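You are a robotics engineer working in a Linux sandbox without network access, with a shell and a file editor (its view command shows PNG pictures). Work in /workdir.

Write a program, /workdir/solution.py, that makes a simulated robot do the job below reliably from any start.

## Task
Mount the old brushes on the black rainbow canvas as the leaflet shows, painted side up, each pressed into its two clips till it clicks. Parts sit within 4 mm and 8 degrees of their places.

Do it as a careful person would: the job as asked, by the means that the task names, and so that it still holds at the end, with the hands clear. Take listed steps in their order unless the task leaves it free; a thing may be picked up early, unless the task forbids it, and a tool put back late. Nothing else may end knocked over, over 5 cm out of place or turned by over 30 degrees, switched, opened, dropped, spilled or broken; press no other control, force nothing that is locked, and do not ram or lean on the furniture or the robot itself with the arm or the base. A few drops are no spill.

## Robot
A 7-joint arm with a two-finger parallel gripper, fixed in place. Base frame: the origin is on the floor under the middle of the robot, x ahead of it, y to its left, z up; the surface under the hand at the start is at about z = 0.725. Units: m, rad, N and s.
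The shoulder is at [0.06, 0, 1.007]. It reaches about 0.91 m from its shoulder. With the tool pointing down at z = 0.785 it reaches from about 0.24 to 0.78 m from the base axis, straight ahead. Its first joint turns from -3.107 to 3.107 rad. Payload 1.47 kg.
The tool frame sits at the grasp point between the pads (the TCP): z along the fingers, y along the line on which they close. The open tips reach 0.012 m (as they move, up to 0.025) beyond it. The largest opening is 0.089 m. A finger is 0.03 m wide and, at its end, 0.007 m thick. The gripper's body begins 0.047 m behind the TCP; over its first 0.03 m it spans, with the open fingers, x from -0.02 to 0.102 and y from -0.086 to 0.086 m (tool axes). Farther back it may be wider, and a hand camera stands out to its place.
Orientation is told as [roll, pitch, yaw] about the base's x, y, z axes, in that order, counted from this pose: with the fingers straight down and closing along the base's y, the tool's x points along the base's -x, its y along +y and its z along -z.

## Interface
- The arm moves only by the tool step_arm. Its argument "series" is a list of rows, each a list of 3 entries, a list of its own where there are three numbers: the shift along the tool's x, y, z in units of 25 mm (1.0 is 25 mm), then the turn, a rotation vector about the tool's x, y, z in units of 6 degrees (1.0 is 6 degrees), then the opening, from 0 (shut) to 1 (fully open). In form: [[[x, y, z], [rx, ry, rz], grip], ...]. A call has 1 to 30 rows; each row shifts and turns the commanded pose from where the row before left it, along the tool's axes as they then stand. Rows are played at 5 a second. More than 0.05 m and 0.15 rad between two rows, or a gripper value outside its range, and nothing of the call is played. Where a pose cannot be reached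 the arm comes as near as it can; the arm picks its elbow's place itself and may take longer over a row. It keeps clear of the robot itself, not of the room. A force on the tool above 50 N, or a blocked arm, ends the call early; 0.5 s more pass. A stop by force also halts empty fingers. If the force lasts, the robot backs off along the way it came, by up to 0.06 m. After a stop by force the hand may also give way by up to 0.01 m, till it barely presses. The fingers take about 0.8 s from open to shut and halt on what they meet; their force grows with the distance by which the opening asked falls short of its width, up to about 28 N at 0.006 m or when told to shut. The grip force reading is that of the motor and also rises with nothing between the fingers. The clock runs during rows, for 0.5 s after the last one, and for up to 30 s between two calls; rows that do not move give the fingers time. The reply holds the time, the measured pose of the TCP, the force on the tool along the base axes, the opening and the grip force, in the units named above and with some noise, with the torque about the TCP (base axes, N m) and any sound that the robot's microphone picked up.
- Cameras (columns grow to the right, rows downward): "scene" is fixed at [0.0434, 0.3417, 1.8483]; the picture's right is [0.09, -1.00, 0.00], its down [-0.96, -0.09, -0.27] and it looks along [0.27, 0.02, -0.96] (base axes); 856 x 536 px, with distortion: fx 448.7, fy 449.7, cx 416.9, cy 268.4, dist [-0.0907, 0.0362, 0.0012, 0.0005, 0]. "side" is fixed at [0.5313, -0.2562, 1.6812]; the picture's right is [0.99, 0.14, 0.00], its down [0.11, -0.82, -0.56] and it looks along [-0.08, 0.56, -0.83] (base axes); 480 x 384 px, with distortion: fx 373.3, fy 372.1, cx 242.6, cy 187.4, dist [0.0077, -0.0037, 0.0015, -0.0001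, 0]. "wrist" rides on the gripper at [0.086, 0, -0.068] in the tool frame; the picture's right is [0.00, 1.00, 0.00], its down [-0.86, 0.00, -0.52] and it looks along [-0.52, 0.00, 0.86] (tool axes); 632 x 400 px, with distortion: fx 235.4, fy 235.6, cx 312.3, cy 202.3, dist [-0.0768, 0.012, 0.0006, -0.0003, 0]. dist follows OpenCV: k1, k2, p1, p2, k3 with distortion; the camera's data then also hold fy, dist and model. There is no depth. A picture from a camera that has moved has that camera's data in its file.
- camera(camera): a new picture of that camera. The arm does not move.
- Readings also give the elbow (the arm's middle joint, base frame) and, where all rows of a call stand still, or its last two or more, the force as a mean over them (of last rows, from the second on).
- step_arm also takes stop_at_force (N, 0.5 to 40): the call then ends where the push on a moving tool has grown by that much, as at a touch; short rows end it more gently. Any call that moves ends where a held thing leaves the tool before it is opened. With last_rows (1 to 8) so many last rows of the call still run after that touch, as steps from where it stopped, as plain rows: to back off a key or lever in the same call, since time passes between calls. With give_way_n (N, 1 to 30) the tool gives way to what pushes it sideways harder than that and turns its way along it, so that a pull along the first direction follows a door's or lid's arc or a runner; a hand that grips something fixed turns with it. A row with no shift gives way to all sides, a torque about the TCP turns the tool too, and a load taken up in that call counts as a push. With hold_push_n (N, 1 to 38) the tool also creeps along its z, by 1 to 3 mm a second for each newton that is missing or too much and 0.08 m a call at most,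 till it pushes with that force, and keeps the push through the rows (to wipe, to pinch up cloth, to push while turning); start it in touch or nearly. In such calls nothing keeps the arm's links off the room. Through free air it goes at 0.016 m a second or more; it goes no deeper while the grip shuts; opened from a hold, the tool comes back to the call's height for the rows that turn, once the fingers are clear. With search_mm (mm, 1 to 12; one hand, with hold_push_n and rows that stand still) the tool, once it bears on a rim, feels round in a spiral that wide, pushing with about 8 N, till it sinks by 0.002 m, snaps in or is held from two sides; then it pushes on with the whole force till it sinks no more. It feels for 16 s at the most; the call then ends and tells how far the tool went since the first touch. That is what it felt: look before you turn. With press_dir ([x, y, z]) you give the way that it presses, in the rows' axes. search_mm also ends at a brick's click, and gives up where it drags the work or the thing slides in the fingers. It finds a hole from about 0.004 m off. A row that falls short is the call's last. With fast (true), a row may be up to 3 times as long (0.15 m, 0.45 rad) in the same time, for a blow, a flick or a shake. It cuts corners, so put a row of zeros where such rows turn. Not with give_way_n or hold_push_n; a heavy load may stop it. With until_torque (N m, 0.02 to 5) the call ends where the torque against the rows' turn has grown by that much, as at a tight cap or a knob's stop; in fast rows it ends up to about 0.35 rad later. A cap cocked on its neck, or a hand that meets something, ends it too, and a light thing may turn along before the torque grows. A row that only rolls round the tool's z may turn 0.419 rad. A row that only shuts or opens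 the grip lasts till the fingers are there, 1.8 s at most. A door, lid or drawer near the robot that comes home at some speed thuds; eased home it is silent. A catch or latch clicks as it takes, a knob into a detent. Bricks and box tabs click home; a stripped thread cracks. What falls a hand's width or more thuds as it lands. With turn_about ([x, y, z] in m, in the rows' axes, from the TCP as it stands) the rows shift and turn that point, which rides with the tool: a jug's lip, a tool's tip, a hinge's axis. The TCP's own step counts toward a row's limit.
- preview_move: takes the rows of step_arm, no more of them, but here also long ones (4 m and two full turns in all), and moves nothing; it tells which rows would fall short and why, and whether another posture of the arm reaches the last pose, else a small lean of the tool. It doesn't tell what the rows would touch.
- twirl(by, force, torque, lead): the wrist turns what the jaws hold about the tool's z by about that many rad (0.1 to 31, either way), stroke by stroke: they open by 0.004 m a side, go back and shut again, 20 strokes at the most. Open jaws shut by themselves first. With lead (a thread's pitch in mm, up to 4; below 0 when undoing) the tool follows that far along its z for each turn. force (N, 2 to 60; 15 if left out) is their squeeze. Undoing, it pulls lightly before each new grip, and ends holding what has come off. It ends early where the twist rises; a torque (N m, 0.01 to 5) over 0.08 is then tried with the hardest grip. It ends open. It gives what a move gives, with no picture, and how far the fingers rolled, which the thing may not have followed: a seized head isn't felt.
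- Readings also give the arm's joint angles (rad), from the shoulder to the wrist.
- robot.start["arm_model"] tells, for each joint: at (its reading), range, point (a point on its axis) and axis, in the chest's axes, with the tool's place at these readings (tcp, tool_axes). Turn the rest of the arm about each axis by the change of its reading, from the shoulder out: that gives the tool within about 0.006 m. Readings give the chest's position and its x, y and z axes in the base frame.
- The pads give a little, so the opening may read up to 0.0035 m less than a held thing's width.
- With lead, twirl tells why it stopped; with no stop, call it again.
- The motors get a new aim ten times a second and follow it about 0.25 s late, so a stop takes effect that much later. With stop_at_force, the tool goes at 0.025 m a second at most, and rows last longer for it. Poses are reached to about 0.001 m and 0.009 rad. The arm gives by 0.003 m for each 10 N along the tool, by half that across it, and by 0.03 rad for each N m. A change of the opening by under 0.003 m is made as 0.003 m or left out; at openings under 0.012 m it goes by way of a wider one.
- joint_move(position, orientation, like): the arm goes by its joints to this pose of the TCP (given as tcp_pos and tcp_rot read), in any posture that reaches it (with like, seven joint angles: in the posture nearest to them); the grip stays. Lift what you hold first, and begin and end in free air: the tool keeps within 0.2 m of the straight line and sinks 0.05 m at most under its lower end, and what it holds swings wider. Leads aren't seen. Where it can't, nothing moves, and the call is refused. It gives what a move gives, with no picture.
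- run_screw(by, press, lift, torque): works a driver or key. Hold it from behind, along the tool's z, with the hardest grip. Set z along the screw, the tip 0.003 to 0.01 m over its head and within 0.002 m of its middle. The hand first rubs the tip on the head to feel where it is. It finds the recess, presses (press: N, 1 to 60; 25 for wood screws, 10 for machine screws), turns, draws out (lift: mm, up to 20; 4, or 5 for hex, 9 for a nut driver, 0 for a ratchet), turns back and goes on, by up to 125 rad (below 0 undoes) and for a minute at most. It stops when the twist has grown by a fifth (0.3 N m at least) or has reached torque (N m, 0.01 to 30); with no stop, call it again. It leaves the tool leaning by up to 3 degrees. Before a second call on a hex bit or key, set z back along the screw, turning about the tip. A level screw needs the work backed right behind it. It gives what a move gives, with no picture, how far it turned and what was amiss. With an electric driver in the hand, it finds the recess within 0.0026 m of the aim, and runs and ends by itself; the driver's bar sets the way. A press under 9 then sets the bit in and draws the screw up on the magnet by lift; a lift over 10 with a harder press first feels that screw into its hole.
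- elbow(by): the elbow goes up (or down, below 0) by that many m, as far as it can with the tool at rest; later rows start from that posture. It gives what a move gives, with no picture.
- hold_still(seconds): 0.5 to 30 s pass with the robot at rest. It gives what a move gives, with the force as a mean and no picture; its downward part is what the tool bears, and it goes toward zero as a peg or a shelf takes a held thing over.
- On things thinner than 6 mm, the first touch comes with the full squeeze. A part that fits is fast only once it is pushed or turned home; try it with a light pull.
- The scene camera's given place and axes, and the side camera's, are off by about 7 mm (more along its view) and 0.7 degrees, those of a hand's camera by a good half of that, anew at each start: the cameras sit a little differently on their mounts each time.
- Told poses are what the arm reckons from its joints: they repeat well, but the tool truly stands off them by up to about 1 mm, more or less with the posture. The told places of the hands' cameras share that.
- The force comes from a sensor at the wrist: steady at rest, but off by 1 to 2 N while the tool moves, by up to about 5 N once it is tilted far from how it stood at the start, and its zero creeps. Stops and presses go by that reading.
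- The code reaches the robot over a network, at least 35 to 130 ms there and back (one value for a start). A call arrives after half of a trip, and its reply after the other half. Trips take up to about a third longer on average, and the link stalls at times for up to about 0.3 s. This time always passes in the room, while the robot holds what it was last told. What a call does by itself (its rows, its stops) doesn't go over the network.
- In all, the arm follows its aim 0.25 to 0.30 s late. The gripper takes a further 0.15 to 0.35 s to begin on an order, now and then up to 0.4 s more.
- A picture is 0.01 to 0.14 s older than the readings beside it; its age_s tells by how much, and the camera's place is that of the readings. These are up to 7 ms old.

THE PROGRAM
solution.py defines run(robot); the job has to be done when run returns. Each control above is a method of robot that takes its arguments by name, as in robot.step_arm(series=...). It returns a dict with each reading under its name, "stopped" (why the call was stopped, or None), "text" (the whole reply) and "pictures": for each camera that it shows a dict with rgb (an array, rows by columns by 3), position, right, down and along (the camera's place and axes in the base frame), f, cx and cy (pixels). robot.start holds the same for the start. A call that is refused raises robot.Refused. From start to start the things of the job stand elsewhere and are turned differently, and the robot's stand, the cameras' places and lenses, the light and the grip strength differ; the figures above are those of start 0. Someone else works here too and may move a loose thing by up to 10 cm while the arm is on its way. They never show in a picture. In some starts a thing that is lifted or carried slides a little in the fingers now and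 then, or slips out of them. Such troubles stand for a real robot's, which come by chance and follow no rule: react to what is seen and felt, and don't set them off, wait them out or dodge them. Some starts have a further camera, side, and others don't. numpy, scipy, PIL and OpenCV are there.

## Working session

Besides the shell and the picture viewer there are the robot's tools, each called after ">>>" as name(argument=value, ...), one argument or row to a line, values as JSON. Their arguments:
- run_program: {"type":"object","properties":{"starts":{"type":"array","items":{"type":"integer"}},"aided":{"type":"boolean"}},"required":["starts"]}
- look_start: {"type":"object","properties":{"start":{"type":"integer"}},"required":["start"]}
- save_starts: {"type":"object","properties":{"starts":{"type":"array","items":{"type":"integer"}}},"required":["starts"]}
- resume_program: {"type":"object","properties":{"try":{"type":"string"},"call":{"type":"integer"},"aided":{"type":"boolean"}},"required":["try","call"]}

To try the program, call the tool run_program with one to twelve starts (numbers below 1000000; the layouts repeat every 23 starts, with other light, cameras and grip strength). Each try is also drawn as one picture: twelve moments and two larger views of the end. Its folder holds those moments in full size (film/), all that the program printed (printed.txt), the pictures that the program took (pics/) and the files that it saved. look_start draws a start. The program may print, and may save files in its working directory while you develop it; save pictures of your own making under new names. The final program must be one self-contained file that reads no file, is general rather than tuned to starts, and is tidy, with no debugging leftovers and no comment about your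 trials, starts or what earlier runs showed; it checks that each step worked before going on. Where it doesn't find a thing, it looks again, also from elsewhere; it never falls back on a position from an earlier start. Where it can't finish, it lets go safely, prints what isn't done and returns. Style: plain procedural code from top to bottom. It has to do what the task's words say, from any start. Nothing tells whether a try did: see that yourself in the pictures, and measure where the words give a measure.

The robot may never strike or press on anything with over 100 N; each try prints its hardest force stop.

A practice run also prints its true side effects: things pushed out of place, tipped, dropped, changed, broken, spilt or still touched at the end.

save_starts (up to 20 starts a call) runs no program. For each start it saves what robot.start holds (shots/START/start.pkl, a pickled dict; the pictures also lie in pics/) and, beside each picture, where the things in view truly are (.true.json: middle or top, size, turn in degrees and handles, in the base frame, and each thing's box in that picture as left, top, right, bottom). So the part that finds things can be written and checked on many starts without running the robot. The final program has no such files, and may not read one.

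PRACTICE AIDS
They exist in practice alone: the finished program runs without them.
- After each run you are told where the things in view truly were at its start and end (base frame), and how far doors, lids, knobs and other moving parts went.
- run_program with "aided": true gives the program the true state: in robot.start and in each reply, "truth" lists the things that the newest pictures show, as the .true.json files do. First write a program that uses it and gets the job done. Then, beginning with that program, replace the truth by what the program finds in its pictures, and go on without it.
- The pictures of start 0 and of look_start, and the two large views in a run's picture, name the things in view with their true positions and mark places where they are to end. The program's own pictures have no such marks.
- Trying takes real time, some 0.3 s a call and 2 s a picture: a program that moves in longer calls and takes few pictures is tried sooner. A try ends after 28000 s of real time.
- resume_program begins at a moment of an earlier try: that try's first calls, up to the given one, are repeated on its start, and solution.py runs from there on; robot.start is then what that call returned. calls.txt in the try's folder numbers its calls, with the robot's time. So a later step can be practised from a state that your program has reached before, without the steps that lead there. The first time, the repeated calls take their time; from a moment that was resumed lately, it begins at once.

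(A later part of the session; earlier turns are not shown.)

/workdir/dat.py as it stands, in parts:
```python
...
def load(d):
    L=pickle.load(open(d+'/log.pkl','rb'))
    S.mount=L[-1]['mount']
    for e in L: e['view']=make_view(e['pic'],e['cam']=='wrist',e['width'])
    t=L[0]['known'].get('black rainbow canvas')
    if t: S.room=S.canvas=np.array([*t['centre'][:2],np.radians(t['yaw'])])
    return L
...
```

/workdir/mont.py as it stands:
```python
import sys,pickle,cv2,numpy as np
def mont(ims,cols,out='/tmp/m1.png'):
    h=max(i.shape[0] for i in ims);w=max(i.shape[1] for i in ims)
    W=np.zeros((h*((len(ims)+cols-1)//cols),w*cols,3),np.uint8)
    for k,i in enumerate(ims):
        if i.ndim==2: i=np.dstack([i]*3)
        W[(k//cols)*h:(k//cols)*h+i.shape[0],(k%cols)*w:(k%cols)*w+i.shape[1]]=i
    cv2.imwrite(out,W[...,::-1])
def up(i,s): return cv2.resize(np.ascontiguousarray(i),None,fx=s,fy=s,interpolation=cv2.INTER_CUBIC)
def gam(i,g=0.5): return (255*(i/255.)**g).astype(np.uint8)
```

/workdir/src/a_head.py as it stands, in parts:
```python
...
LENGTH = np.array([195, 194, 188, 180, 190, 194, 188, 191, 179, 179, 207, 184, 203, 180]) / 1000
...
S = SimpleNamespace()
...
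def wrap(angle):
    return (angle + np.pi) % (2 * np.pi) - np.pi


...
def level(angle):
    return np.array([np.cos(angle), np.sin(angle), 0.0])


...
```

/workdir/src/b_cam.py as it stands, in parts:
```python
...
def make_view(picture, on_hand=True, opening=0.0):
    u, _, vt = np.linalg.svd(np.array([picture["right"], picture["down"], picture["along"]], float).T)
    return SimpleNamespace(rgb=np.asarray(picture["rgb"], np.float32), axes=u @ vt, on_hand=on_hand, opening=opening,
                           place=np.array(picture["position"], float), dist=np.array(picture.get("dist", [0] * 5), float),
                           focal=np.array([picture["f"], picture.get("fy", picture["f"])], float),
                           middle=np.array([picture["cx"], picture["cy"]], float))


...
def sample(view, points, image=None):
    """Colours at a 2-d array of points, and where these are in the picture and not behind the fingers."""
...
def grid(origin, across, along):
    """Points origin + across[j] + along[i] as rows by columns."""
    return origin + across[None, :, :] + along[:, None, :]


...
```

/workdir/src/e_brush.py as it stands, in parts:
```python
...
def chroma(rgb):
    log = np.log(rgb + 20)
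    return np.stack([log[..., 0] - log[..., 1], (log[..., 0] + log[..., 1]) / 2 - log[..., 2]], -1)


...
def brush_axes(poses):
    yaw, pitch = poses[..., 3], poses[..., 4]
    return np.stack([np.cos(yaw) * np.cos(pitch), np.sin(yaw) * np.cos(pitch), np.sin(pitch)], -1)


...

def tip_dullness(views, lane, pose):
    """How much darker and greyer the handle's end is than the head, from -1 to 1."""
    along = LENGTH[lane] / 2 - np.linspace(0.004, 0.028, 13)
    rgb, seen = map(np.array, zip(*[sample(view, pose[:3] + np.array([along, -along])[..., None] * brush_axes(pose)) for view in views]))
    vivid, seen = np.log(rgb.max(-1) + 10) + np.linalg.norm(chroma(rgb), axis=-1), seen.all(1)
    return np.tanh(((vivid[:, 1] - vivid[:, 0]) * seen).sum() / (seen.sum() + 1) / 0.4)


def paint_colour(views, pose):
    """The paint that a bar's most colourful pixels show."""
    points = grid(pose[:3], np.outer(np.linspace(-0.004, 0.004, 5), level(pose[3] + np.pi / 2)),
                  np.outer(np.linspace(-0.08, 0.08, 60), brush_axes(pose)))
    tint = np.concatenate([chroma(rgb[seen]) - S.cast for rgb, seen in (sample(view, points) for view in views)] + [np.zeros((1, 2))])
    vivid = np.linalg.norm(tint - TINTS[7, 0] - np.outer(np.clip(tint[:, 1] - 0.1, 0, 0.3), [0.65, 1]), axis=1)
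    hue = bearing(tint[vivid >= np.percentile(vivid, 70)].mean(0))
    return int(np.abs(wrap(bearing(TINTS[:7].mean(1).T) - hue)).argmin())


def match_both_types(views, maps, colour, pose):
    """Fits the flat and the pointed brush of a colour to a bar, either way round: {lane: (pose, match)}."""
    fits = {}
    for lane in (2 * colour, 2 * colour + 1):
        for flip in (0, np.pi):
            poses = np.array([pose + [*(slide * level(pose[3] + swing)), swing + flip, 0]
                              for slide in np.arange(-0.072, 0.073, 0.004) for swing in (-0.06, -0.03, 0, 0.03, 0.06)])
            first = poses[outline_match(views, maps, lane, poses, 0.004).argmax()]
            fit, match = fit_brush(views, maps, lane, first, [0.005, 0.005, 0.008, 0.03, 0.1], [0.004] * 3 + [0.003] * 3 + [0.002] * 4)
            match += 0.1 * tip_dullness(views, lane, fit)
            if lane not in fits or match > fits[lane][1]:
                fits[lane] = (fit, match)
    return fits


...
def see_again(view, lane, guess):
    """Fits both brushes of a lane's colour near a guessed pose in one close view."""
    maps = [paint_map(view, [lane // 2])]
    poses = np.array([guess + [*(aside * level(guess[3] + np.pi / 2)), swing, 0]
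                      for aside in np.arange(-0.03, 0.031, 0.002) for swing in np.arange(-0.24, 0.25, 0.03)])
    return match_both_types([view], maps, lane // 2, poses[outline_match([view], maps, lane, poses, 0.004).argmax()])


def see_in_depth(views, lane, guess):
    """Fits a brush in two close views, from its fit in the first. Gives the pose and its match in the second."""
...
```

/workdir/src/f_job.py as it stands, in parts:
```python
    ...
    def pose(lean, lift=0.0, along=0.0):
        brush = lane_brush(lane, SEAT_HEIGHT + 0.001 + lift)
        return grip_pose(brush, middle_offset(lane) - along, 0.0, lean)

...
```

```bash
cd /workdir && cat v27.py v28.py; echo ------; cat v33.py; echo -----; cat v32.py; cat short.sh lane.sh fin.py mk.sh par.sh; cat dat.py
```

```text
from dat import *
# collects close views with true poses in one file
out=[]
for d in sorted(glob.glob('runs/01[0136]_*')):
    try: L=load(d)
    except Exception as e: print(d,e);continue
    if not L[0]['known']: continue
    S.room=S.canvas=np.array([*L[0]['known']['black rainbow canvas']['centre'][:2],np.radians(L[0]['known']['black rainbow canvas']['yaw'])])
    seen=set()
    for i,e in enumerate(L):
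        k=e['tag'][1]
        if e['tag'][0]=='side' and i+1<len(L) and L[i+1]['tag']==('hover',k) and k not in seen:
            seen.add(k);b=tbrush(e,k);mid=b.tip-b.axis*LENGTH[k]/2
            out.append(dict(run=d[5:],lane=k,mount=S.mount,pose=np.array([*mid,bearing(b.axis),np.arcsin(b.axis[2])]),tilt=b.tilt,pics=[(x['pic'],x['width']) for x in (e,L[i+1])],canvas=S.canvas))
    print(d,len(seen),end='; ')
pickle.dump(out,open('close.pkl','wb'));print(len(out))
from dat import *
C=pickle.load(open('close.pkl','rb'));rng=np.random.default_rng(0)
def cues(views,lane,pose):
    along=LENGTH[lane]/2-np.arange(0.004,0.034,0.0005);res=[]
    for view in views:
        side=level(pose[3]+np.pi/2);r=[]
        for sign in (1,-1):
            rgb,seen=sample(view,grid(pose[:3],np.outer(sign*along,brush_axes(pose)),np.outer(np.linspace(-0.0015,0.0015,5),side)))
            g=np.log(rgb.max(-1)+10); m=np.log(rgb.mean(-1)+10)
            hp=g-cv2.GaussianBlur(g,(25,1),4)
            r.append([g.mean(),np.log(np.abs(hp).mean()+0.004),np.linalg.norm(chroma(rgb),axis=-1).mean(),g[:,:24].mean()-g[:,36:].mean(),seen.mean()])
        r=np.array(r);res.append([r[1,0]-r[0,0],r[0,1]-r[1,1],r[1,2]-r[0,2],r[1,3]-r[0,3],r[:,4].min()])
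    return np.array(res)
R=[]
for c in C:
    S.mount=c['mount'];views=[make_view(p,True,w) for p,w in c['pics']]
    pose=c['pose']+rng.normal(0,1,5)*[0.0005,0.0005,0.0003,0,0]
    R.append(cues(views,c['lane'],pose))
R=np.array(R);ln=np.array([c['lane'] for c in C])
for k in range(14):
    r=R[ln==k].reshape(-1,5);r=r[r[:,4]>0.9]
    print(k,len(r),'dark',np.percentile(r[:,0],[0,10,50]).round(2),'tex',np.percentile(r[:,1],[0,10,50]).round(2),'chr',np.percentile(r[:,2],[0,10,50]).round(2),'ramp',np.percentile(r[:,3],[0,10,50]).round(2))
for c,r in zip(C,R):
    if (r[:,0]<0.08).any() or (r[:,1]<0.1).any(): print(c['run'],c['lane'],c['tilt'],r.round(2).tolist())
------
from dat import *
C=pickle.load(open('lanes2.pkl','rb'))
def rd(c,lam,lim):
    lane=c['lane'];tint = unit(PAINT_RGB[lane // 2] - PAINT_RGB[lane // 2].mean())
    along, across = np.arange(-0.008, LENGTH[lane] - 0.082, 0.0005), np.arange(-0.011, 0.0111, 0.00025)
    shaft = (along > 0.03) & (np.abs(along - middle_offset(lane) + CLIP_GAP / 2) > 0.009)
    rolls=np.radians(np.arange(-172.5, 181, 7.5));profiles=[];models=[]
    for rgb,slant in zip(c['rgb'],(-0.805,0.805)):
        paint = rgb @ tint / (rgb.mean(-1) + 60)
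        paint -= np.median(paint[:6])
        glare = np.clip((rgb.min(-1) - 120) / 60, 0, 1) * (np.abs(across) < 0.005)
        profiles.append([paint[shaft].mean(0), glare[shaft].mean(0)])
        angle = slant + np.arcsin(np.clip(across / RADIUS, -1, 1)) - rolls[:, None]
        painted = np.clip((np.radians(135) - np.abs(wrap(angle))) / np.radians(30), 0, 1) * (np.abs(across) < RADIUS)
        models.append(cv2.GaussianBlur(painted, (13, 1), 2.5)[:,8:-8])
    top=max(np.percentile([p[0][8:-8] for p in profiles], 85), 0.12);err=0
    for (paint,glare),model in zip(profiles,models):
        seen = np.clip(2 * paint / top - 0.4 + glare, 0, 1)
        err=err+np.min([np.abs(model-seen[8+k:len(seen)-8+k]).mean(1)+lam*k*k for k in range(-lim,lim+1)],0)/2
    return int(round(np.degrees(rolls[err.argmin()]))),1-err.min()
from collections import Counter
for lam,lim in ((0,0),(0.001,7),(0.0004,7),(0.0001,7)):
    un=[abs(rd(c,lam,lim)[0]) for c in C if c['tilt']<4 and abs(c['yaw'])<5]
    print(lam,sorted(Counter(un).items()),[(c['tilt'],rd(c,lam,lim)[0]) for c in C if c['tilt']>=4 and abs(c['yaw'])<170], min(rd(c,lam,lim)[1] for c in C if abs(c['yaw'])<5))
-----
from dat import *
C=pickle.load(open('lanes2.pkl','rb'))
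for run in sorted({c['run'] for c in C}):
    cs=[c for c in C if c['run']==run and c['tilt']<4 and abs(c['yaw'])<5]
    E=np.array([c['edges'] for c in cs]);dw=(E[:,1]-E[:,0])-(E[:,3]-E[:,2])
    print(run,'edges',E.mean(0).round(1),E.std(0).round(1),'dw',dw.min(),dw.max(),'roll',[int(np.degrees(c['read'][0])) for c in cs])
for c in C:
    if c['tilt']>=4 and abs(c['yaw'])<170:
        e=np.array(c['edges']);print(c['run'],c['lane'],'T',c['tilt'],e,'dw',round(e[1]-e[0]-e[3]+e[2],2),int(np.degrees(c['read'][0])),round(c['read'][2],2))
#!/bin/bash
grep -v "  press\|likeness\|heard: snap" $1/dbg.txt | sed -e 's/: the force on the tool changed.*\] \[/ [/' -e 's/\(\.[0-9]\{3\}\)[0-9]*/\1/g' | grep -v "> step_arm stopped in row [0-9]* \[" | uniq -f2 | cut -c1-${2:-170}
#!/bin/bash
# lane.sh dir lane
if [ $2 = 0 ]; then awk '/canvas/{f=1} f{print} /LANE 0/{exit}' $1/dbg.txt; else awk "/LANE $(($2-1)) /{f=1;next} f{print} /LANE $2 /{exit}" $1/dbg.txt; fi | grep -v "  press" | grep -v "\['heard: snap'\]" | sed -e 's/: the force on the tool changed.*\] \[/ [/' -e 's/\(\.[0-9]\{3\}\)[0-9]*/\1/g' | cut -c1-190
import sys,pickle,numpy as np
from solution import *
for d in sys.argv[1:]:
    L=pickle.load(open(d+'/log.pkl','rb'));K=L[-1]['known'];t=K['black rainbow canvas'];c=np.array([*t['centre'][:2],np.radians(t['yaw'])])
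    for i,n in enumerate(NAMES):
        b=K[n];print(i,((in_canvas(np.array(b['centre']),c)-[LANE_U[i],PEG_V[i]-0.0053-LENGTH[i]/2,SEAT_HEIGHT])*1000).round(1),b['tilt'],b['foot_top_z'],end=' | ')
    print()
#!/bin/bash
cd /workdir/src
cat a_head.py b_cam.py c_canvas.py d_arm.py ${1:-e_brush.py} f_job.py dev.py > ../solution.py
python -m py_compile ../solution.py
#!/bin/bash
# par.sh script dirs...
export OMP_NUM_THREADS=1 OPENBLAS_NUM_THREADS=1
s=$1; shift; n=$#; h=$(( (n+1)/2 ))
python $s "${@:1:$h}" > /tmp/a1 2>&1 & python $s "${@:$((h+1))}" > /tmp/a2 2>&1; wait; cat /tmp/a1 /tmp/a2
import sys,pickle,glob,numpy as np,cv2
from solution import *
import solution as M
from mont import *
def load(d):
    L=pickle.load(open(d+'/log.pkl','rb'))
    S.mount=L[-1]['mount']
    for e in L: e['view']=make_view(e['pic'],e['cam']=='wrist',e['width'])
    t=L[0]['known'].get('black rainbow canvas')
    if t: S.room=S.canvas=np.array([*t['centre'][:2],np.radians(t['yaw'])])
    return L
def tbrush(e,lane):
    t=e['known'][NAMES[lane]]; c=np.array(t['centre']); h=level(np.radians(t['yaw'])+np.pi/2)
    if lane==12 and t['tilt'] in range(80,100): h=level(np.radians(t['yaw'])+np.pi)
    rise_=max(t['foot_top_z'][1]-t['foot_top_z'][0]-0.012,0)/LENGTH[lane] if t['tilt']<20 else abs(c[2]-0.731)*2/LENGTH[lane]*(c[2]<0.746)
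    def far(p):
        u,v,_=in_canvas(p,S.room); return np.hypot(abs(u)-0.35,v-np.clip(v,-0.1,0.08))
    sign=1 if far(c+h*0.09)<far(c-h*0.09) else -1
    h=unit(h+sign*rise_*UP)
    return SimpleNamespace(tip=c+h*LENGTH[lane]/2,axis=h,tilt=t['tilt'])
def strip(view,b,s,t):
    p=b.tip-np.outer(s,b.axis)
    n=np.cross(b.axis,eye(view)[0]-b.tip); n=unit(n)
    return sample(view,p[:,None]+t[None,:,None]*n)
RUNS=sorted(glob.glob('runs/01[01]_*'))
def setup(L):
    rgb,seen=sample(L[1]['view'],on_canvas(*np.meshgrid(np.linspace(-0.18,0.18,40),np.linspace(0.04,0.07,5))))
    S.cast=(np.median(chroma(rgb)[seen],0)-[0,-0.035]).astype(np.float32)
    S.survey=[e['view'] for e in L if e['tag'][0]=='survey'][-7:]
    S.leaflet=spot_leaflet(S.survey)[0]; S.mounted=[]
    return [e for e in L if e['tag'][0]=='survey'][-1]
def perr(pose,e,lane):
    b=tbrush(e,lane); c=b.tip-b.axis*LENGTH[lane]/2; d=pose[:3]-c; h=unit(b.axis*[1,1,0])
    return np.array([d@h*1000,d@np.cross(UP,h)*1000,d[2]*1000,np.degrees(wrap(pose[3]-bearing(b.axis))),np.degrees(pose[4]-np.arcsin(b.axis[2]))]).round(1)
def draw(view,pose,lane,scale=1):
    im=up(view.rgb.astype(np.uint8),scale);s=np.linspace(0,LENGTH[lane],40);w,t=half_width(lane,s);ax=brush_axes(pose)
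    side=unit(np.cross(ax,eye(view)[0]-pose[:3]));h=np.sqrt(w**2+(t**2-w**2)*side[2]**2);line=pose[:3]+(LENGTH[lane]/2-s)[:,None]*ax
    for p in project(view,np.vstack([line+h[:,None]*side,line-h[:,None]*side])): cv2.circle(im,tuple(((p+0.5)*scale-0.5).round().astype(int).tolist()),1,(0,255,255),-1)
    return im
```

```bash
cd /workdir && ls runs; du -sh runs; df -h . | tail -1; cat v31.py; grep -h "cast" runs/016*/dbg.txt | cut -c1-150 | uniq -f6 | head -20
```

```text
003_start22
004_start22
005_start22
006_start22
007_start0
007_start16
007_start20
007_start8
007_start9
008_start22
009_start23
009_start24
009_start25
009_start26
009_start27
009_start28
009_start29
009_start30
009_start31
009_start32
009_start33
009_start34
010_start0
010_start13
011_start1
011_start16
011_start17
011_start18
011_start20
011_start4
011_start8
011_start9
012_start0
012_start13
013_start0
013_start1
013_start17
013_start18
013_start20
013_start4
013_start9
014_start4
015_start4
016_start25
016_start27
016_start32
016_start34
016_start35
016_start36
016_start39
016_start40
016_start41
016_start42
4.6G	runs
/dev/vda        252G  7.1G   75G   9% /
from dat import *
C=pickle.load(open('lanes.pkl','rb'))
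P=[]
for c in C:
    S.mount=c['mount'];views=[make_view(p,True,w) for p,w in c['pics']];lane=c['lane']
    free=range(lane+1,14) if '016' in c['run'] else [k for k in range(14) if k!=lane]
    S.canvas,share=fit_canvas(views,c['canvas'],[0.005,0.003],free_lanes=free);c['fit']=S.canvas;c['share']=share
    c['own']=[fit_canvas([v],S.canvas,[0.003],free_lanes=free) for v in views]
    brush, tint = lane_brush(lane), unit(PAINT_RGB[lane // 2] - PAINT_RGB[lane // 2].mean())
    along, across = np.arange(-0.008, LENGTH[lane] - 0.082, 0.0005), np.arange(-0.011, 0.0111, 0.00025)
    shaft = (along > 0.03) & (np.abs(along - middle_offset(lane) + CLIP_GAP / 2) > 0.009)
    row=[];c['rgb']=[]
    for view in views:
        sight = in_canvas(eye(view)[0]) - in_canvas(brush.tip)
        slant = np.arctan2(sight[0], sight[2])
        side = np.cos(slant) * canvas_axes()[0] - np.sin(slant) * UP
        rgb = sample(view, grid(brush.tip, np.outer(across, side), -np.outer(along, brush.axis)))[0]
        c['rgb'].append(rgb)
        paint = rgb @ tint / (rgb.mean(-1) + 60)
        paint -= np.median(paint[:6]); p=paint[shaft].mean(0)
        top=np.percentile(p[np.abs(across)<0.006],70);core=np.abs(across)<0.009
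        on=np.flatnonzero((p>0.35*top)&core)
        row+=[across[on[0]]*1000,across[on[-1]]*1000] if len(on) else [0,0]
    c['edges']=row;c['read']=read_lane(views,lane)
pickle.dump(C,open('lanes2.pkl','wb'))
[18 31] leaflet [-0.018  0.173 -0.743] 0.9181 cast [-0.02  -0.009] [0.066 0.163]
[19 34] leaflet [-0.031  0.169 -0.743] 0.8842 cast [-0.004  0.024] [0.062 0.166]
[125 195] leaflet [-0.033  0.165 -0.743] 0.8786 cast [-0.005  0.023] [0.043 0.155]
[264 400] leaflet [-0.034  0.166 -0.743] 0.8922 cast [-0.006  0.022] [0.022 0.145]
[393 586] leaflet [-0.034  0.166 -0.743] 0.903 cast [-0.005  0.022] [0.008 0.132]
[421 643] leaflet [-0.067  0.166 -0.743] 0.8982 cast [0.    0.083] [0.    0.008]
[435 682] leaflet [-0.113  0.143 -0.743] 0.8816 cast [0.    0.089] [-0.    -0.056]
[451 721] leaflet [-0.067  0.166 -0.743] 0.8918 cast [0.    0.098] [0.    0.007]
[502 804] leaflet [-0.067  0.166 -0.743] 0.8705 cast [0.    0.067] [0.    0.018]
[518 848] leaflet [-0.145  0.143 -0.743] 0.8974 cast [0.003 0.165] [-0.002 -0.062]
[532 883] leaflet [-0.145  0.139 -0.743] 0.8832 cast [0.002 0.094] [-0.002 -0.06 ]
[546 916] leaflet [-0.117  0.139 -0.743] 0.8849 cast [0.    0.079] [-0.   -0.05]
[562 957] leaflet [-0.143  0.141 -0.743] 0.8852 cast [0.004 0.161] [-0.003 -0.058]
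[576 994] leaflet [-0.112  0.145 -0.743] 0.8768 cast [0.    0.125] [-0.    -0.068]
[627 1081] leaflet [-0.076  0.211 -0.743] 0.8954 cast [-0.     0.035] [0.001 0.106]
[663 1145] leaflet [-0.076  0.211 -0.743] 0.8818 cast [0.    0.033] [0.    0.105]
[679 1185] leaflet [-0.078  0.21  -0.743] 0.8769 cast [0.    0.033] [0.    0.111]
[713 1243] leaflet [-0.076  0.211 -0.743] 0.8853 cast [-0.     0.036] [0.004 0.137]
[727 1281] leaflet [-0.076  0.211 -0.743] 0.8802 cast [0.    0.037] [0.    0.059]
[763 1348] leaflet [-0.078  0.21  -0.743] 0.8785 cast [0.    0.033] [0.   0.11]
```

```bash
cd /workdir && python - <<'EOF'
import re
p='src/e_brush.py'; s=open(p).read()
old=s[s.index("def tip_dullness"):s.index("def paint_colour")]
new='''def right_way_round(views, lane, pose):
    """How much darker, greyer and more speckled the handle's end is than the head: from -1 to 1."""
    along, dull, speckled = LENGTH[lane] / 2 - np.arange(0.004, 0.034, 0.0005), [], []
    across = np.outer(np.linspace(-0.0015, 0.0015, 5), level(pose[3] + np.pi / 2))
    for view in views:
        rgb, seen = map(np.array, zip(*[sample(view, grid(pose[:3], np.outer(sign * along, brush_axes(pose)), across)) for sign in (1, -1)]))
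        if seen.mean() > 0.9:
            light = np.log(rgb.max(-1) + 10)
            vivid = (light + np.linalg.norm(chroma(rgb), axis=-1)).mean((1, 2))
            grain = [np.median(np.abs(end - cv2.GaussianBlur(end, (25, 1), 4))) + 0.004 for end in light]
            dull.append(vivid[1] - vivid[0])
            speckled.append(np.log(grain[0] / grain[1]))
    return 0.3 * np.tanh(np.mean(dull) / 0.4) + 0.7 * np.tanh(np.mean(speckled) / 0.7) if dull else 0.0


'''
s=s.replace(old,new).replace("match += 0.1 * tip_dullness(views, lane, fit)","match += 0.2 * (right_way_round(views, lane, fit) - 0.5)")
open(p,'w').write(s)
EOF
./mk.sh
cat > v35.py <<'EOF'
from dat import *
import re
C=pickle.load(open('close.pkl','rb'));rng=np.random.default_rng(0)
C=C[int(sys.argv[1])::2]
for c in C:
    S.mount=c['mount'];S.canvas=c['canvas'];views=[make_view(p,True,w) for p,w in c['pics']]
    m=re.search(r'cast \[(.*?)\]',open('runs/'+c['run']+'/dbg.txt').read());S.cast=np.float32(m.group(1).split())
    lane=c['lane'];pose=c['pose']
    t=[right_way_round([v],lane,pose+rng.normal(0,1,5)*[0.0005,0.0005,0.0003,0,0]) for v in views]
    g=pose+[0.002,0.002,0,np.pi*(rng.random()<0.5),0];g[4]=0
    fit,match=see_again(views[0],lane,g)[lane]
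    p2,m2=see_in_depth(views,lane,fit)
    print(c['run'],lane,c['tilt'],'cue %.2f %.2f'%tuple(t),'match %.2f'%match,'dir %d'%np.degrees(wrap(fit[3]-pose[3])),'m2 %.2f'%m2,'rw %.2f'%right_way_round(views,lane,p2),((p2-pose)[:3]*1000).round(0),flush=True)
EOF
time ./par.sh v35.py 0 1 > /tmp/o35; wc -l /tmp/o35; awk '$5<0.6||$6<0.6||$10>5||$10<-5||$14<0.7' /tmp/o35
```

```text
10 /tmp/o35
Traceback (most recent call last):
  File "/workdir/v35.py", line 7, in <module>
    m=re.search(r'cast \[(.*?)\]',open('runs/'+c['run']+'/dbg.txt').read());S.cast=np.float32(m.group(1).split())
                                  ~~~~^^^^^^^^^^^^^^^^^^^^^^^^^^^^^
FileNotFoundError: [Errno 2] No such file or directory: 'runs/010_start0/dbg.txt'
Traceback (most recent call last):
  File "/workdir/v35.py", line 7, in <module>
    m=re.search(r'cast \[(.*?)\]',open('runs/'+c['run']+'/dbg.txt').read());S.cast=np.float32(m.group(1).split())
                                  ~~~~^^^^^^^^^^^^^^^^^^^^^^^^^^^^^
FileNotFoundError: [Errno 2] No such file or directory: 'runs/010_start0/dbg.txt'
real	0m1.092s
user	0m0.778s
sys	0m1.045s
```

```bash
cd /workdir && python - <<'EOF'
s=open('v35.py').read()
s=s.replace("m=re.search(r'cast \\[(.*?)\\]',open('runs/'+c['run']+'/dbg.txt').read());S.cast=np.float32(m.group(1).split())","m=re.search(r'cast \\[(.*?)\\]',''.join(open(f).read() for f in glob.glob('runs/'+c['run']+'/*.txt')));S.cast=np.float32(m.group(1).split() if m else [0,0])")
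open('v35.py','w').write(s)
EOF
time ./par.sh v35.py 0 1 > /tmp/o35; wc -l /tmp/o35; awk '$5<0.6||$6<0.6||$10>5||$10<-5||$14<0.7' /tmp/o35
```

```text
259 /tmp/o35
010_start0 2 0 cue 0.00 0.95 match 0.50 dir -2 m2 0.57 rw 0.88 [1. 2. 0.]
010_start0 8 0 cue 0.72 0.61 match 0.74 dir 0 m2 0.73 rw 0.67 [-1.  2.  0.]
010_start0 10 0 cue 0.00 0.99 match 0.66 dir 0 m2 0.82 rw 0.99 [1. 1. 0.]
010_start0 12 0 cue 0.00 0.99 match 0.77 dir 0 m2 0.83 rw 0.99 [1. 1. 0.]
010_start13 4 0 cue 0.00 0.98 match 0.64 dir 0 m2 0.81 rw 0.98 [-3.  0.  0.]
010_start13 8 0 cue 0.81 0.00 match 0.81 dir 0 m2 0.76 rw 0.79 [-2. -0.  0.]
010_start13 12 1 cue 0.00 0.99 match 0.76 dir 0 m2 0.86 rw 0.99 [-0. -1.  0.]
011_start1 4 7 cue 1.00 0.00 match 0.93 dir -4 m2 0.86 rw 0.00 [-0. -1. -1.]
011_start1 6 14 cue -0.88 0.93 match 0.61 dir -10 m2 0.78 rw 1.00 [ 1. -2. -0.]
011_start1 12 0 cue 0.00 0.99 match 0.76 dir 0 m2 0.85 rw 0.99 [-0. -1.  0.]
011_start16 10 0 cue 0.00 0.99 match 0.87 dir 0 m2 0.79 rw 0.99 [-0.  1.  0.]
011_start16 12 88 cue 0.00 0.61 match 0.45 dir -17 m2 0.55 rw 0.00 [51. 38. -2.]
011_start17 6 8 cue 0.00 0.00 match 0.72 dir 3 m2 0.79 rw 0.00 [-1. -3.  3.]
011_start18 2 12 cue 0.00 0.90 match 0.78 dir 7 m2 0.70 rw 0.86 [-0.  0. -0.]
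011_start18 4 4 cue 0.00 0.00 match 0.70 dir -3 m2 0.72 rw 0.00 [-0.  0.  1.]
011_start18 8 21 cue 0.95 0.00 match 0.89 dir -1 m2 0.78 rw 0.93 [-0. -0.  1.]
011_start20 10 0 cue 0.00 0.99 match 0.68 dir 0 m2 0.77 rw 0.98 [-2. -2.  0.]
011_start4 2 11 cue 0.00 0.96 match 0.79 dir 5 m2 0.71 rw 0.93 [ 3. -0. -2.]
011_start8 2 0 cue 0.00 0.79 match 0.51 dir -1 m2 0.66 rw 0.79 [1. 0. 0.]
011_start8 8 0 cue 0.62 0.66 match 0.70 dir 0 m2 0.76 rw 0.65 [-1. -0.  0.]
011_start8 10 0 cue 0.00 0.98 match 0.70 dir 0 m2 0.81 rw 0.98 [-1. -1.  0.]
011_start9 10 0 cue 0.00 0.98 match 0.91 dir 0 m2 0.80 rw 0.98 [-1.  1.  0.]
011_start9 12 0 cue 0.00 1.00 match 0.96 dir 0 m2 0.85 rw 0.99 [ 0. -1.  0.]
013_start1 6 14 cue -0.84 0.93 match 0.73 dir -7 m2 0.85 rw 1.00 [ 1. -2. -0.]
013_start20 9 180 cue 0.25 0.22 match 0.64 dir 178 m2 0.64 rw -0.20 [-1. -1.  0.]
013_start4 13 13 cue 0.99 0.97 match 0.93 dir -8 m2 0.85 rw 0.98 [ 1. -1. -1.]
016_start25 3 0 cue 0.76 0.53 match 0.70 dir 0 m2 0.61 rw 0.70 [-1.  1.  0.]
016_start25 9 0 cue 0.72 0.65 match 0.66 dir 0 m2 0.70 rw 0.68 [-1.  0.  0.]
016_start27 3 0 cue 0.74 0.43 match 0.66 dir 0 m2 0.64 rw 0.53 [ 1. -1.  0.]
016_start32 3 2 cue 0.69 0.41 match 0.70 dir 0 m2 0.66 rw 0.52 [-1. -1.  1.]
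016_start34 3 0 cue 0.68 0.57 match 0.71 dir 0 m2 0.67 rw 0.74 [-1. -0.  0.]
016_start35 3 0 cue 0.92 0.55 match 0.67 dir 2 m2 0.64 rw 0.75 [-0.  0.  0.]
016_start36 3 0 cue 0.88 0.58 match 0.73 dir 0 m2 0.61 rw 0.76 [-0.  0.  0.]
016_start36 9 0 cue 0.62 0.66 match 0.75 dir 0 m2 0.60 rw 0.61 [-1.  2.  0.]
016_start42 3 0 cue 0.79 0.49 match 0.77 dir 0 m2 0.67 rw 0.73 [-1. -1.  0.]
016_start42 9 0 cue 0.67 0.63 match 0.67 dir 0 m2 0.68 rw 0.66 [-0. -0.  0.]
010_start0 1 9 cue 0.00 0.99 match 0.67 dir 4 m2 0.68 rw 0.99 [0. 1. 1.]
010_start0 3 0 cue 0.88 0.55 match 0.69 dir 0 m2 0.55 rw 0.76 [-1.  0.  0.]
010_start13 3 0 cue 0.84 0.58 match 0.77 dir 0 m2 0.57 rw 0.80 [-2.  0.  0.]
011_start16 9 0 cue 0.78 0.58 match 0.80 dir 0 m2 0.63 rw 0.70 [-1.  0.  0.]
011_start17 5 0 cue 0.99 0.00 match 0.88 dir 0 m2 0.78 rw 0.99 [-2.  0.  0.]
011_start18 1 0 cue 0.00 0.98 match 0.58 dir 0 m2 0.70 rw 0.98 [-0. -0.  0.]
011_start20 3 0 cue 0.64 0.57 match 0.73 dir 0 m2 0.62 rw 0.74 [-2. -2.  0.]
011_start20 9 180 cue 0.12 0.20 match 0.57 dir 179 m2 0.72 rw -0.22 [-0. -1.  0.]
011_start4 3 0 cue 0.81 0.51 match 0.78 dir 0 m2 0.72 rw 0.67 [-0. -0.  0.]
011_start4 13 13 cue 0.99 0.00 match 0.97 dir -7 m2 0.86 rw 0.98 [ 1. -1.  0.]
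011_start8 3 0 cue 0.78 0.51 match 0.73 dir 0 m2 0.69 rw 0.73 [-2. -1.  0.]
011_start8 9 135 cue 0.29 -0.95 match 0.51 dir 1 m2 0.52 rw 0.06 [-2.  0.  0.]
011_start9 3 2 cue 0.91 0.51 match 0.69 dir 0 m2 0.63 rw 0.71 [-1.  1. -0.]
016_start27 2 11 cue 0.93 0.96 match 0.64 dir 3 m2 0.64 rw 0.68 [2. 1. 0.]
016_start35 4 14 cue 0.56 0.99 match 0.90 dir -2 m2 0.70 rw 0.98 [0. 1. 0.]
016_start39 4 0 cue 0.98 0.00 match 0.85 dir 0 m2 0.87 rw 0.99 [1. 1. 0.]
016_start39 8 0 cue 0.86 0.75 match 0.67 dir 1 m2 0.71 rw 0.68 [0. 2. 0.]
016_start39 10 0 cue 0.96 0.52 match 0.89 dir 0 m2 0.10 rw 0.00 [-18. -21.  47.]
016_start39 12 88 cue 0.60 0.00 match 0.35 dir -17 m2 0.44 rw 0.17 [60. 48. -1.]
real	1m9.795s
user	2m13.891s
sys	0m4.228s
```

```bash
cd /workdir && cat > v36.py <<'EOF'
from dat import *
C=pickle.load(open('close.pkl','rb'));rng=np.random.default_rng(0)
def cues(view,lane,pose):
    along= LENGTH[lane] / 2 - np.arange(0.004, 0.034, 0.0005)
    across = np.outer(np.linspace(-0.0015, 0.0015, 5), level(pose[3] + np.pi / 2))
    rgb, seen = map(np.array, zip(*[sample(view, grid(pose[:3], np.outer(sign * along, brush_axes(pose)), across)) for sign in (1, -1)]))
    if seen.mean((1,2)).min()<0.4: return None
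    light = np.log(rgb.max(-1) + 10)
    vivid = [np.median(e[s]) for e,s in zip(light + np.linalg.norm(chroma(rgb), axis=-1),seen)]
    dark = [np.percentile(e[s],25) for e,s in zip(light,seen)]
    grain = [np.median(np.abs(end - cv2.GaussianBlur(end, (25, 1), 4))[s]) + 0.004 for end,s in zip(light,seen)]
    grain2 = [np.median(np.abs(end - cv2.GaussianBlur(end, (25, 1), 4))[s]) + 0.5 for end,s in zip(rgb.max(-1),seen)]
    return vivid[1]-vivid[0],dark[1]-dark[0],np.log(grain[0]/grain[1]),np.log(grain2[0]/grain2[1])
R=[]
for c in C:
    if c['tilt']==88: continue
    S.mount=c['mount'];views=[make_view(p,True,w) for p,w in c['pics']]
    for i,v in enumerate(views):
        r=cues(v,c['lane'],c['pose']+rng.normal(0,1,5)*[0.0005,0.0005,0.0003,0,0])
        if r is None: print('unseen',c['run'],c['lane'],i);continue
        R.append(r)
        if r[2]<0.7 or r[1]<0.03: print(c['run'],c['lane'],c['tilt'],i,np.round(r,2))
print(np.percentile(R,[0,1,5,50],axis=0))
EOF
python v36.py
```

```text
unseen 010_start0 1 0
unseen 010_start0 10 0
unseen 010_start0 12 0
unseen 010_start13 12 0
011_start1 6 14 0 [-0.3  -0.85 -1.16 -0.82]
unseen 011_start17 5 1
unseen 011_start18 4 0
unseen 011_start18 4 1
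011_start18 11 3 0 [0.34 0.71 0.53 0.31]
011_start20 9 180 0 [-1.55 -1.26  0.38  1.27]
011_start20 9 180 1 [-1.14 -0.96  0.6   1.23]
unseen 011_start4 2 0
011_start8 9 135 0 [-1.34 -1.06  1.13  1.91]
011_start8 9 135 1 [-1.04 -1.03 -0.63 -0.16]
013_start1 6 14 0 [-0.33 -0.72 -1.01 -0.68]
013_start20 9 180 0 [-0.96 -0.75  0.55  1.14]
013_start20 9 180 1 [-0.69 -0.3   0.78  1.11]
016_start35 4 14 0 [ 0.22 -0.15  0.64  0.72]
unseen 016_start39 4 1
016_start39 10 0 1 [0.13 0.12 0.48 0.57]
016_start40 12 3 0 [ 0.44 -0.05  0.68  0.69]
[[-1.553 -1.256 -1.157 -0.816]
 [-0.686 -0.752  0.532  0.51 ]
 [-0.154  0.159  1.314  1.019]
 [ 0.64   0.662  2.148  2.055]]
```

```bash
cd /workdir && python - <<'EOF'
p='src/e_brush.py'; s=open(p).read()
old=s[s.index("def right_way_round"):s.index("def paint_colour")]
new='''def right_way_round(views, lane, pose):
    """How much darker, greyer and more speckled the handle's end is than the head: from -1 to 1."""
    along = LENGTH[lane] / 2 - np.arange(0.004, 0.034, 0.0005)
    across, signs = np.outer(np.linspace(-0.0015, 0.0015, 5), level(pose[3] + np.pi / 2)), []
    for view in views:
        ends = []
        for sign in (1, -1):
            rgb, seen = sample(view, grid(pose[:3], np.outer(sign * along, brush_axes(pose)), across))
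            light = np.log(rgb.max(-1) + 10)
            if seen.mean() > 0.4:
                vivid = np.median((light + np.linalg.norm(chroma(rgb), axis=-1))[seen]) + np.percentile(light[seen], 25)
                speckle = np.median(np.abs(light - cv2.GaussianBlur(light, (25, 1), 4))[seen])
                ends.append(0.7 * np.log(speckle + 0.004) - vivid)
        signs += [np.tanh((ends[0] - ends[1]) / 1.2)] if len(ends) == 2 else []
    return np.mean(signs or [0.0])


'''
s=s.replace(old,new).replace("match += 0.2 * (right_way_round(views, lane, fit) - 0.5)","match += 0.2 * right_way_round(views, lane, fit) - 0.1")
open(p,'w').write(s)
s=open('v35.py').read()
s=s.replace("lane=c['lane'];pose=c['pose']","lane=c['lane'];pose=c['pose']+[0,0,0,np.pi*(c['tilt']>100),0]")
open('v35.py','w').write(s)
EOF
./mk.sh; time ./par.sh v35.py 0 1 > /tmp/o35; wc -l /tmp/o35; awk '$5<0.5||$6<0.5||$10>12||$10<-12||$14<0.6||$8<0.6' /tmp/o35
```

```text
259 /tmp/o35
010_start0 2 0 cue 0.00 0.98 match 0.50 dir -2 m2 0.57 rw 0.97 [1. 2. 0.]
010_start0 10 0 cue 0.00 0.99 match 0.66 dir 0 m2 0.82 rw 0.99 [1. 1. 0.]
010_start0 12 0 cue 0.00 0.99 match 0.96 dir 0 m2 0.83 rw 0.99 [1. 1. 0.]
010_start13 12 1 cue 0.00 1.00 match 0.96 dir 0 m2 0.86 rw 0.99 [-0. -1.  0.]
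011_start1 6 14 cue -0.92 0.96 match 0.80 dir -10 m2 0.78 rw 1.00 [ 1. -2. -0.]
011_start16 12 88 cue 0.73 0.82 match 0.45 dir -17 m2 0.55 rw 0.00 [51. 38. -2.]
011_start18 4 4 cue 0.00 0.00 match 0.70 dir -3 m2 0.72 rw 0.98 [-0.  0.  1.]
011_start4 2 11 cue 0.00 0.99 match 0.81 dir 5 m2 0.71 rw 0.98 [ 3. -0. -2.]
013_start1 6 14 cue -0.89 0.98 match 0.76 dir -7 m2 0.85 rw 0.99 [ 1. -2. -0.]
013_start20 9 180 cue 0.72 0.48 match 0.76 dir -1 m2 0.64 rw 0.67 [-1. -1.  0.]
016_start27 3 0 cue 0.88 0.38 match 0.66 dir 0 m2 0.64 rw 0.57 [ 1. -1.  0.]
016_start32 3 2 cue 0.59 0.32 match 0.72 dir 0 m2 0.66 rw 0.51 [-1. -1.  1.]
010_start0 1 9 cue 0.00 0.99 match 0.86 dir 4 m2 0.68 rw 0.99 [0. 1. 1.]
011_start17 5 0 cue 0.98 0.00 match 0.88 dir 0 m2 0.78 rw 0.99 [-2.  0.  0.]
016_start35 4 14 cue 0.33 0.98 match 0.89 dir -2 m2 0.70 rw 0.95 [0. 1. 0.]
016_start39 4 0 cue 0.98 0.00 match 0.85 dir 0 m2 0.87 rw 0.99 [1. 1. 0.]
016_start39 10 0 cue 0.99 0.46 match 0.89 dir 0 m2 0.10 rw 0.00 [-18. -21.  47.]
016_start39 12 88 cue 0.92 0.00 match 0.40 dir -17 m2 0.44 rw 0.57 [60. 48. -1.]
real	1m11.267s
user	2m17.022s
sys	0m3.973s
```

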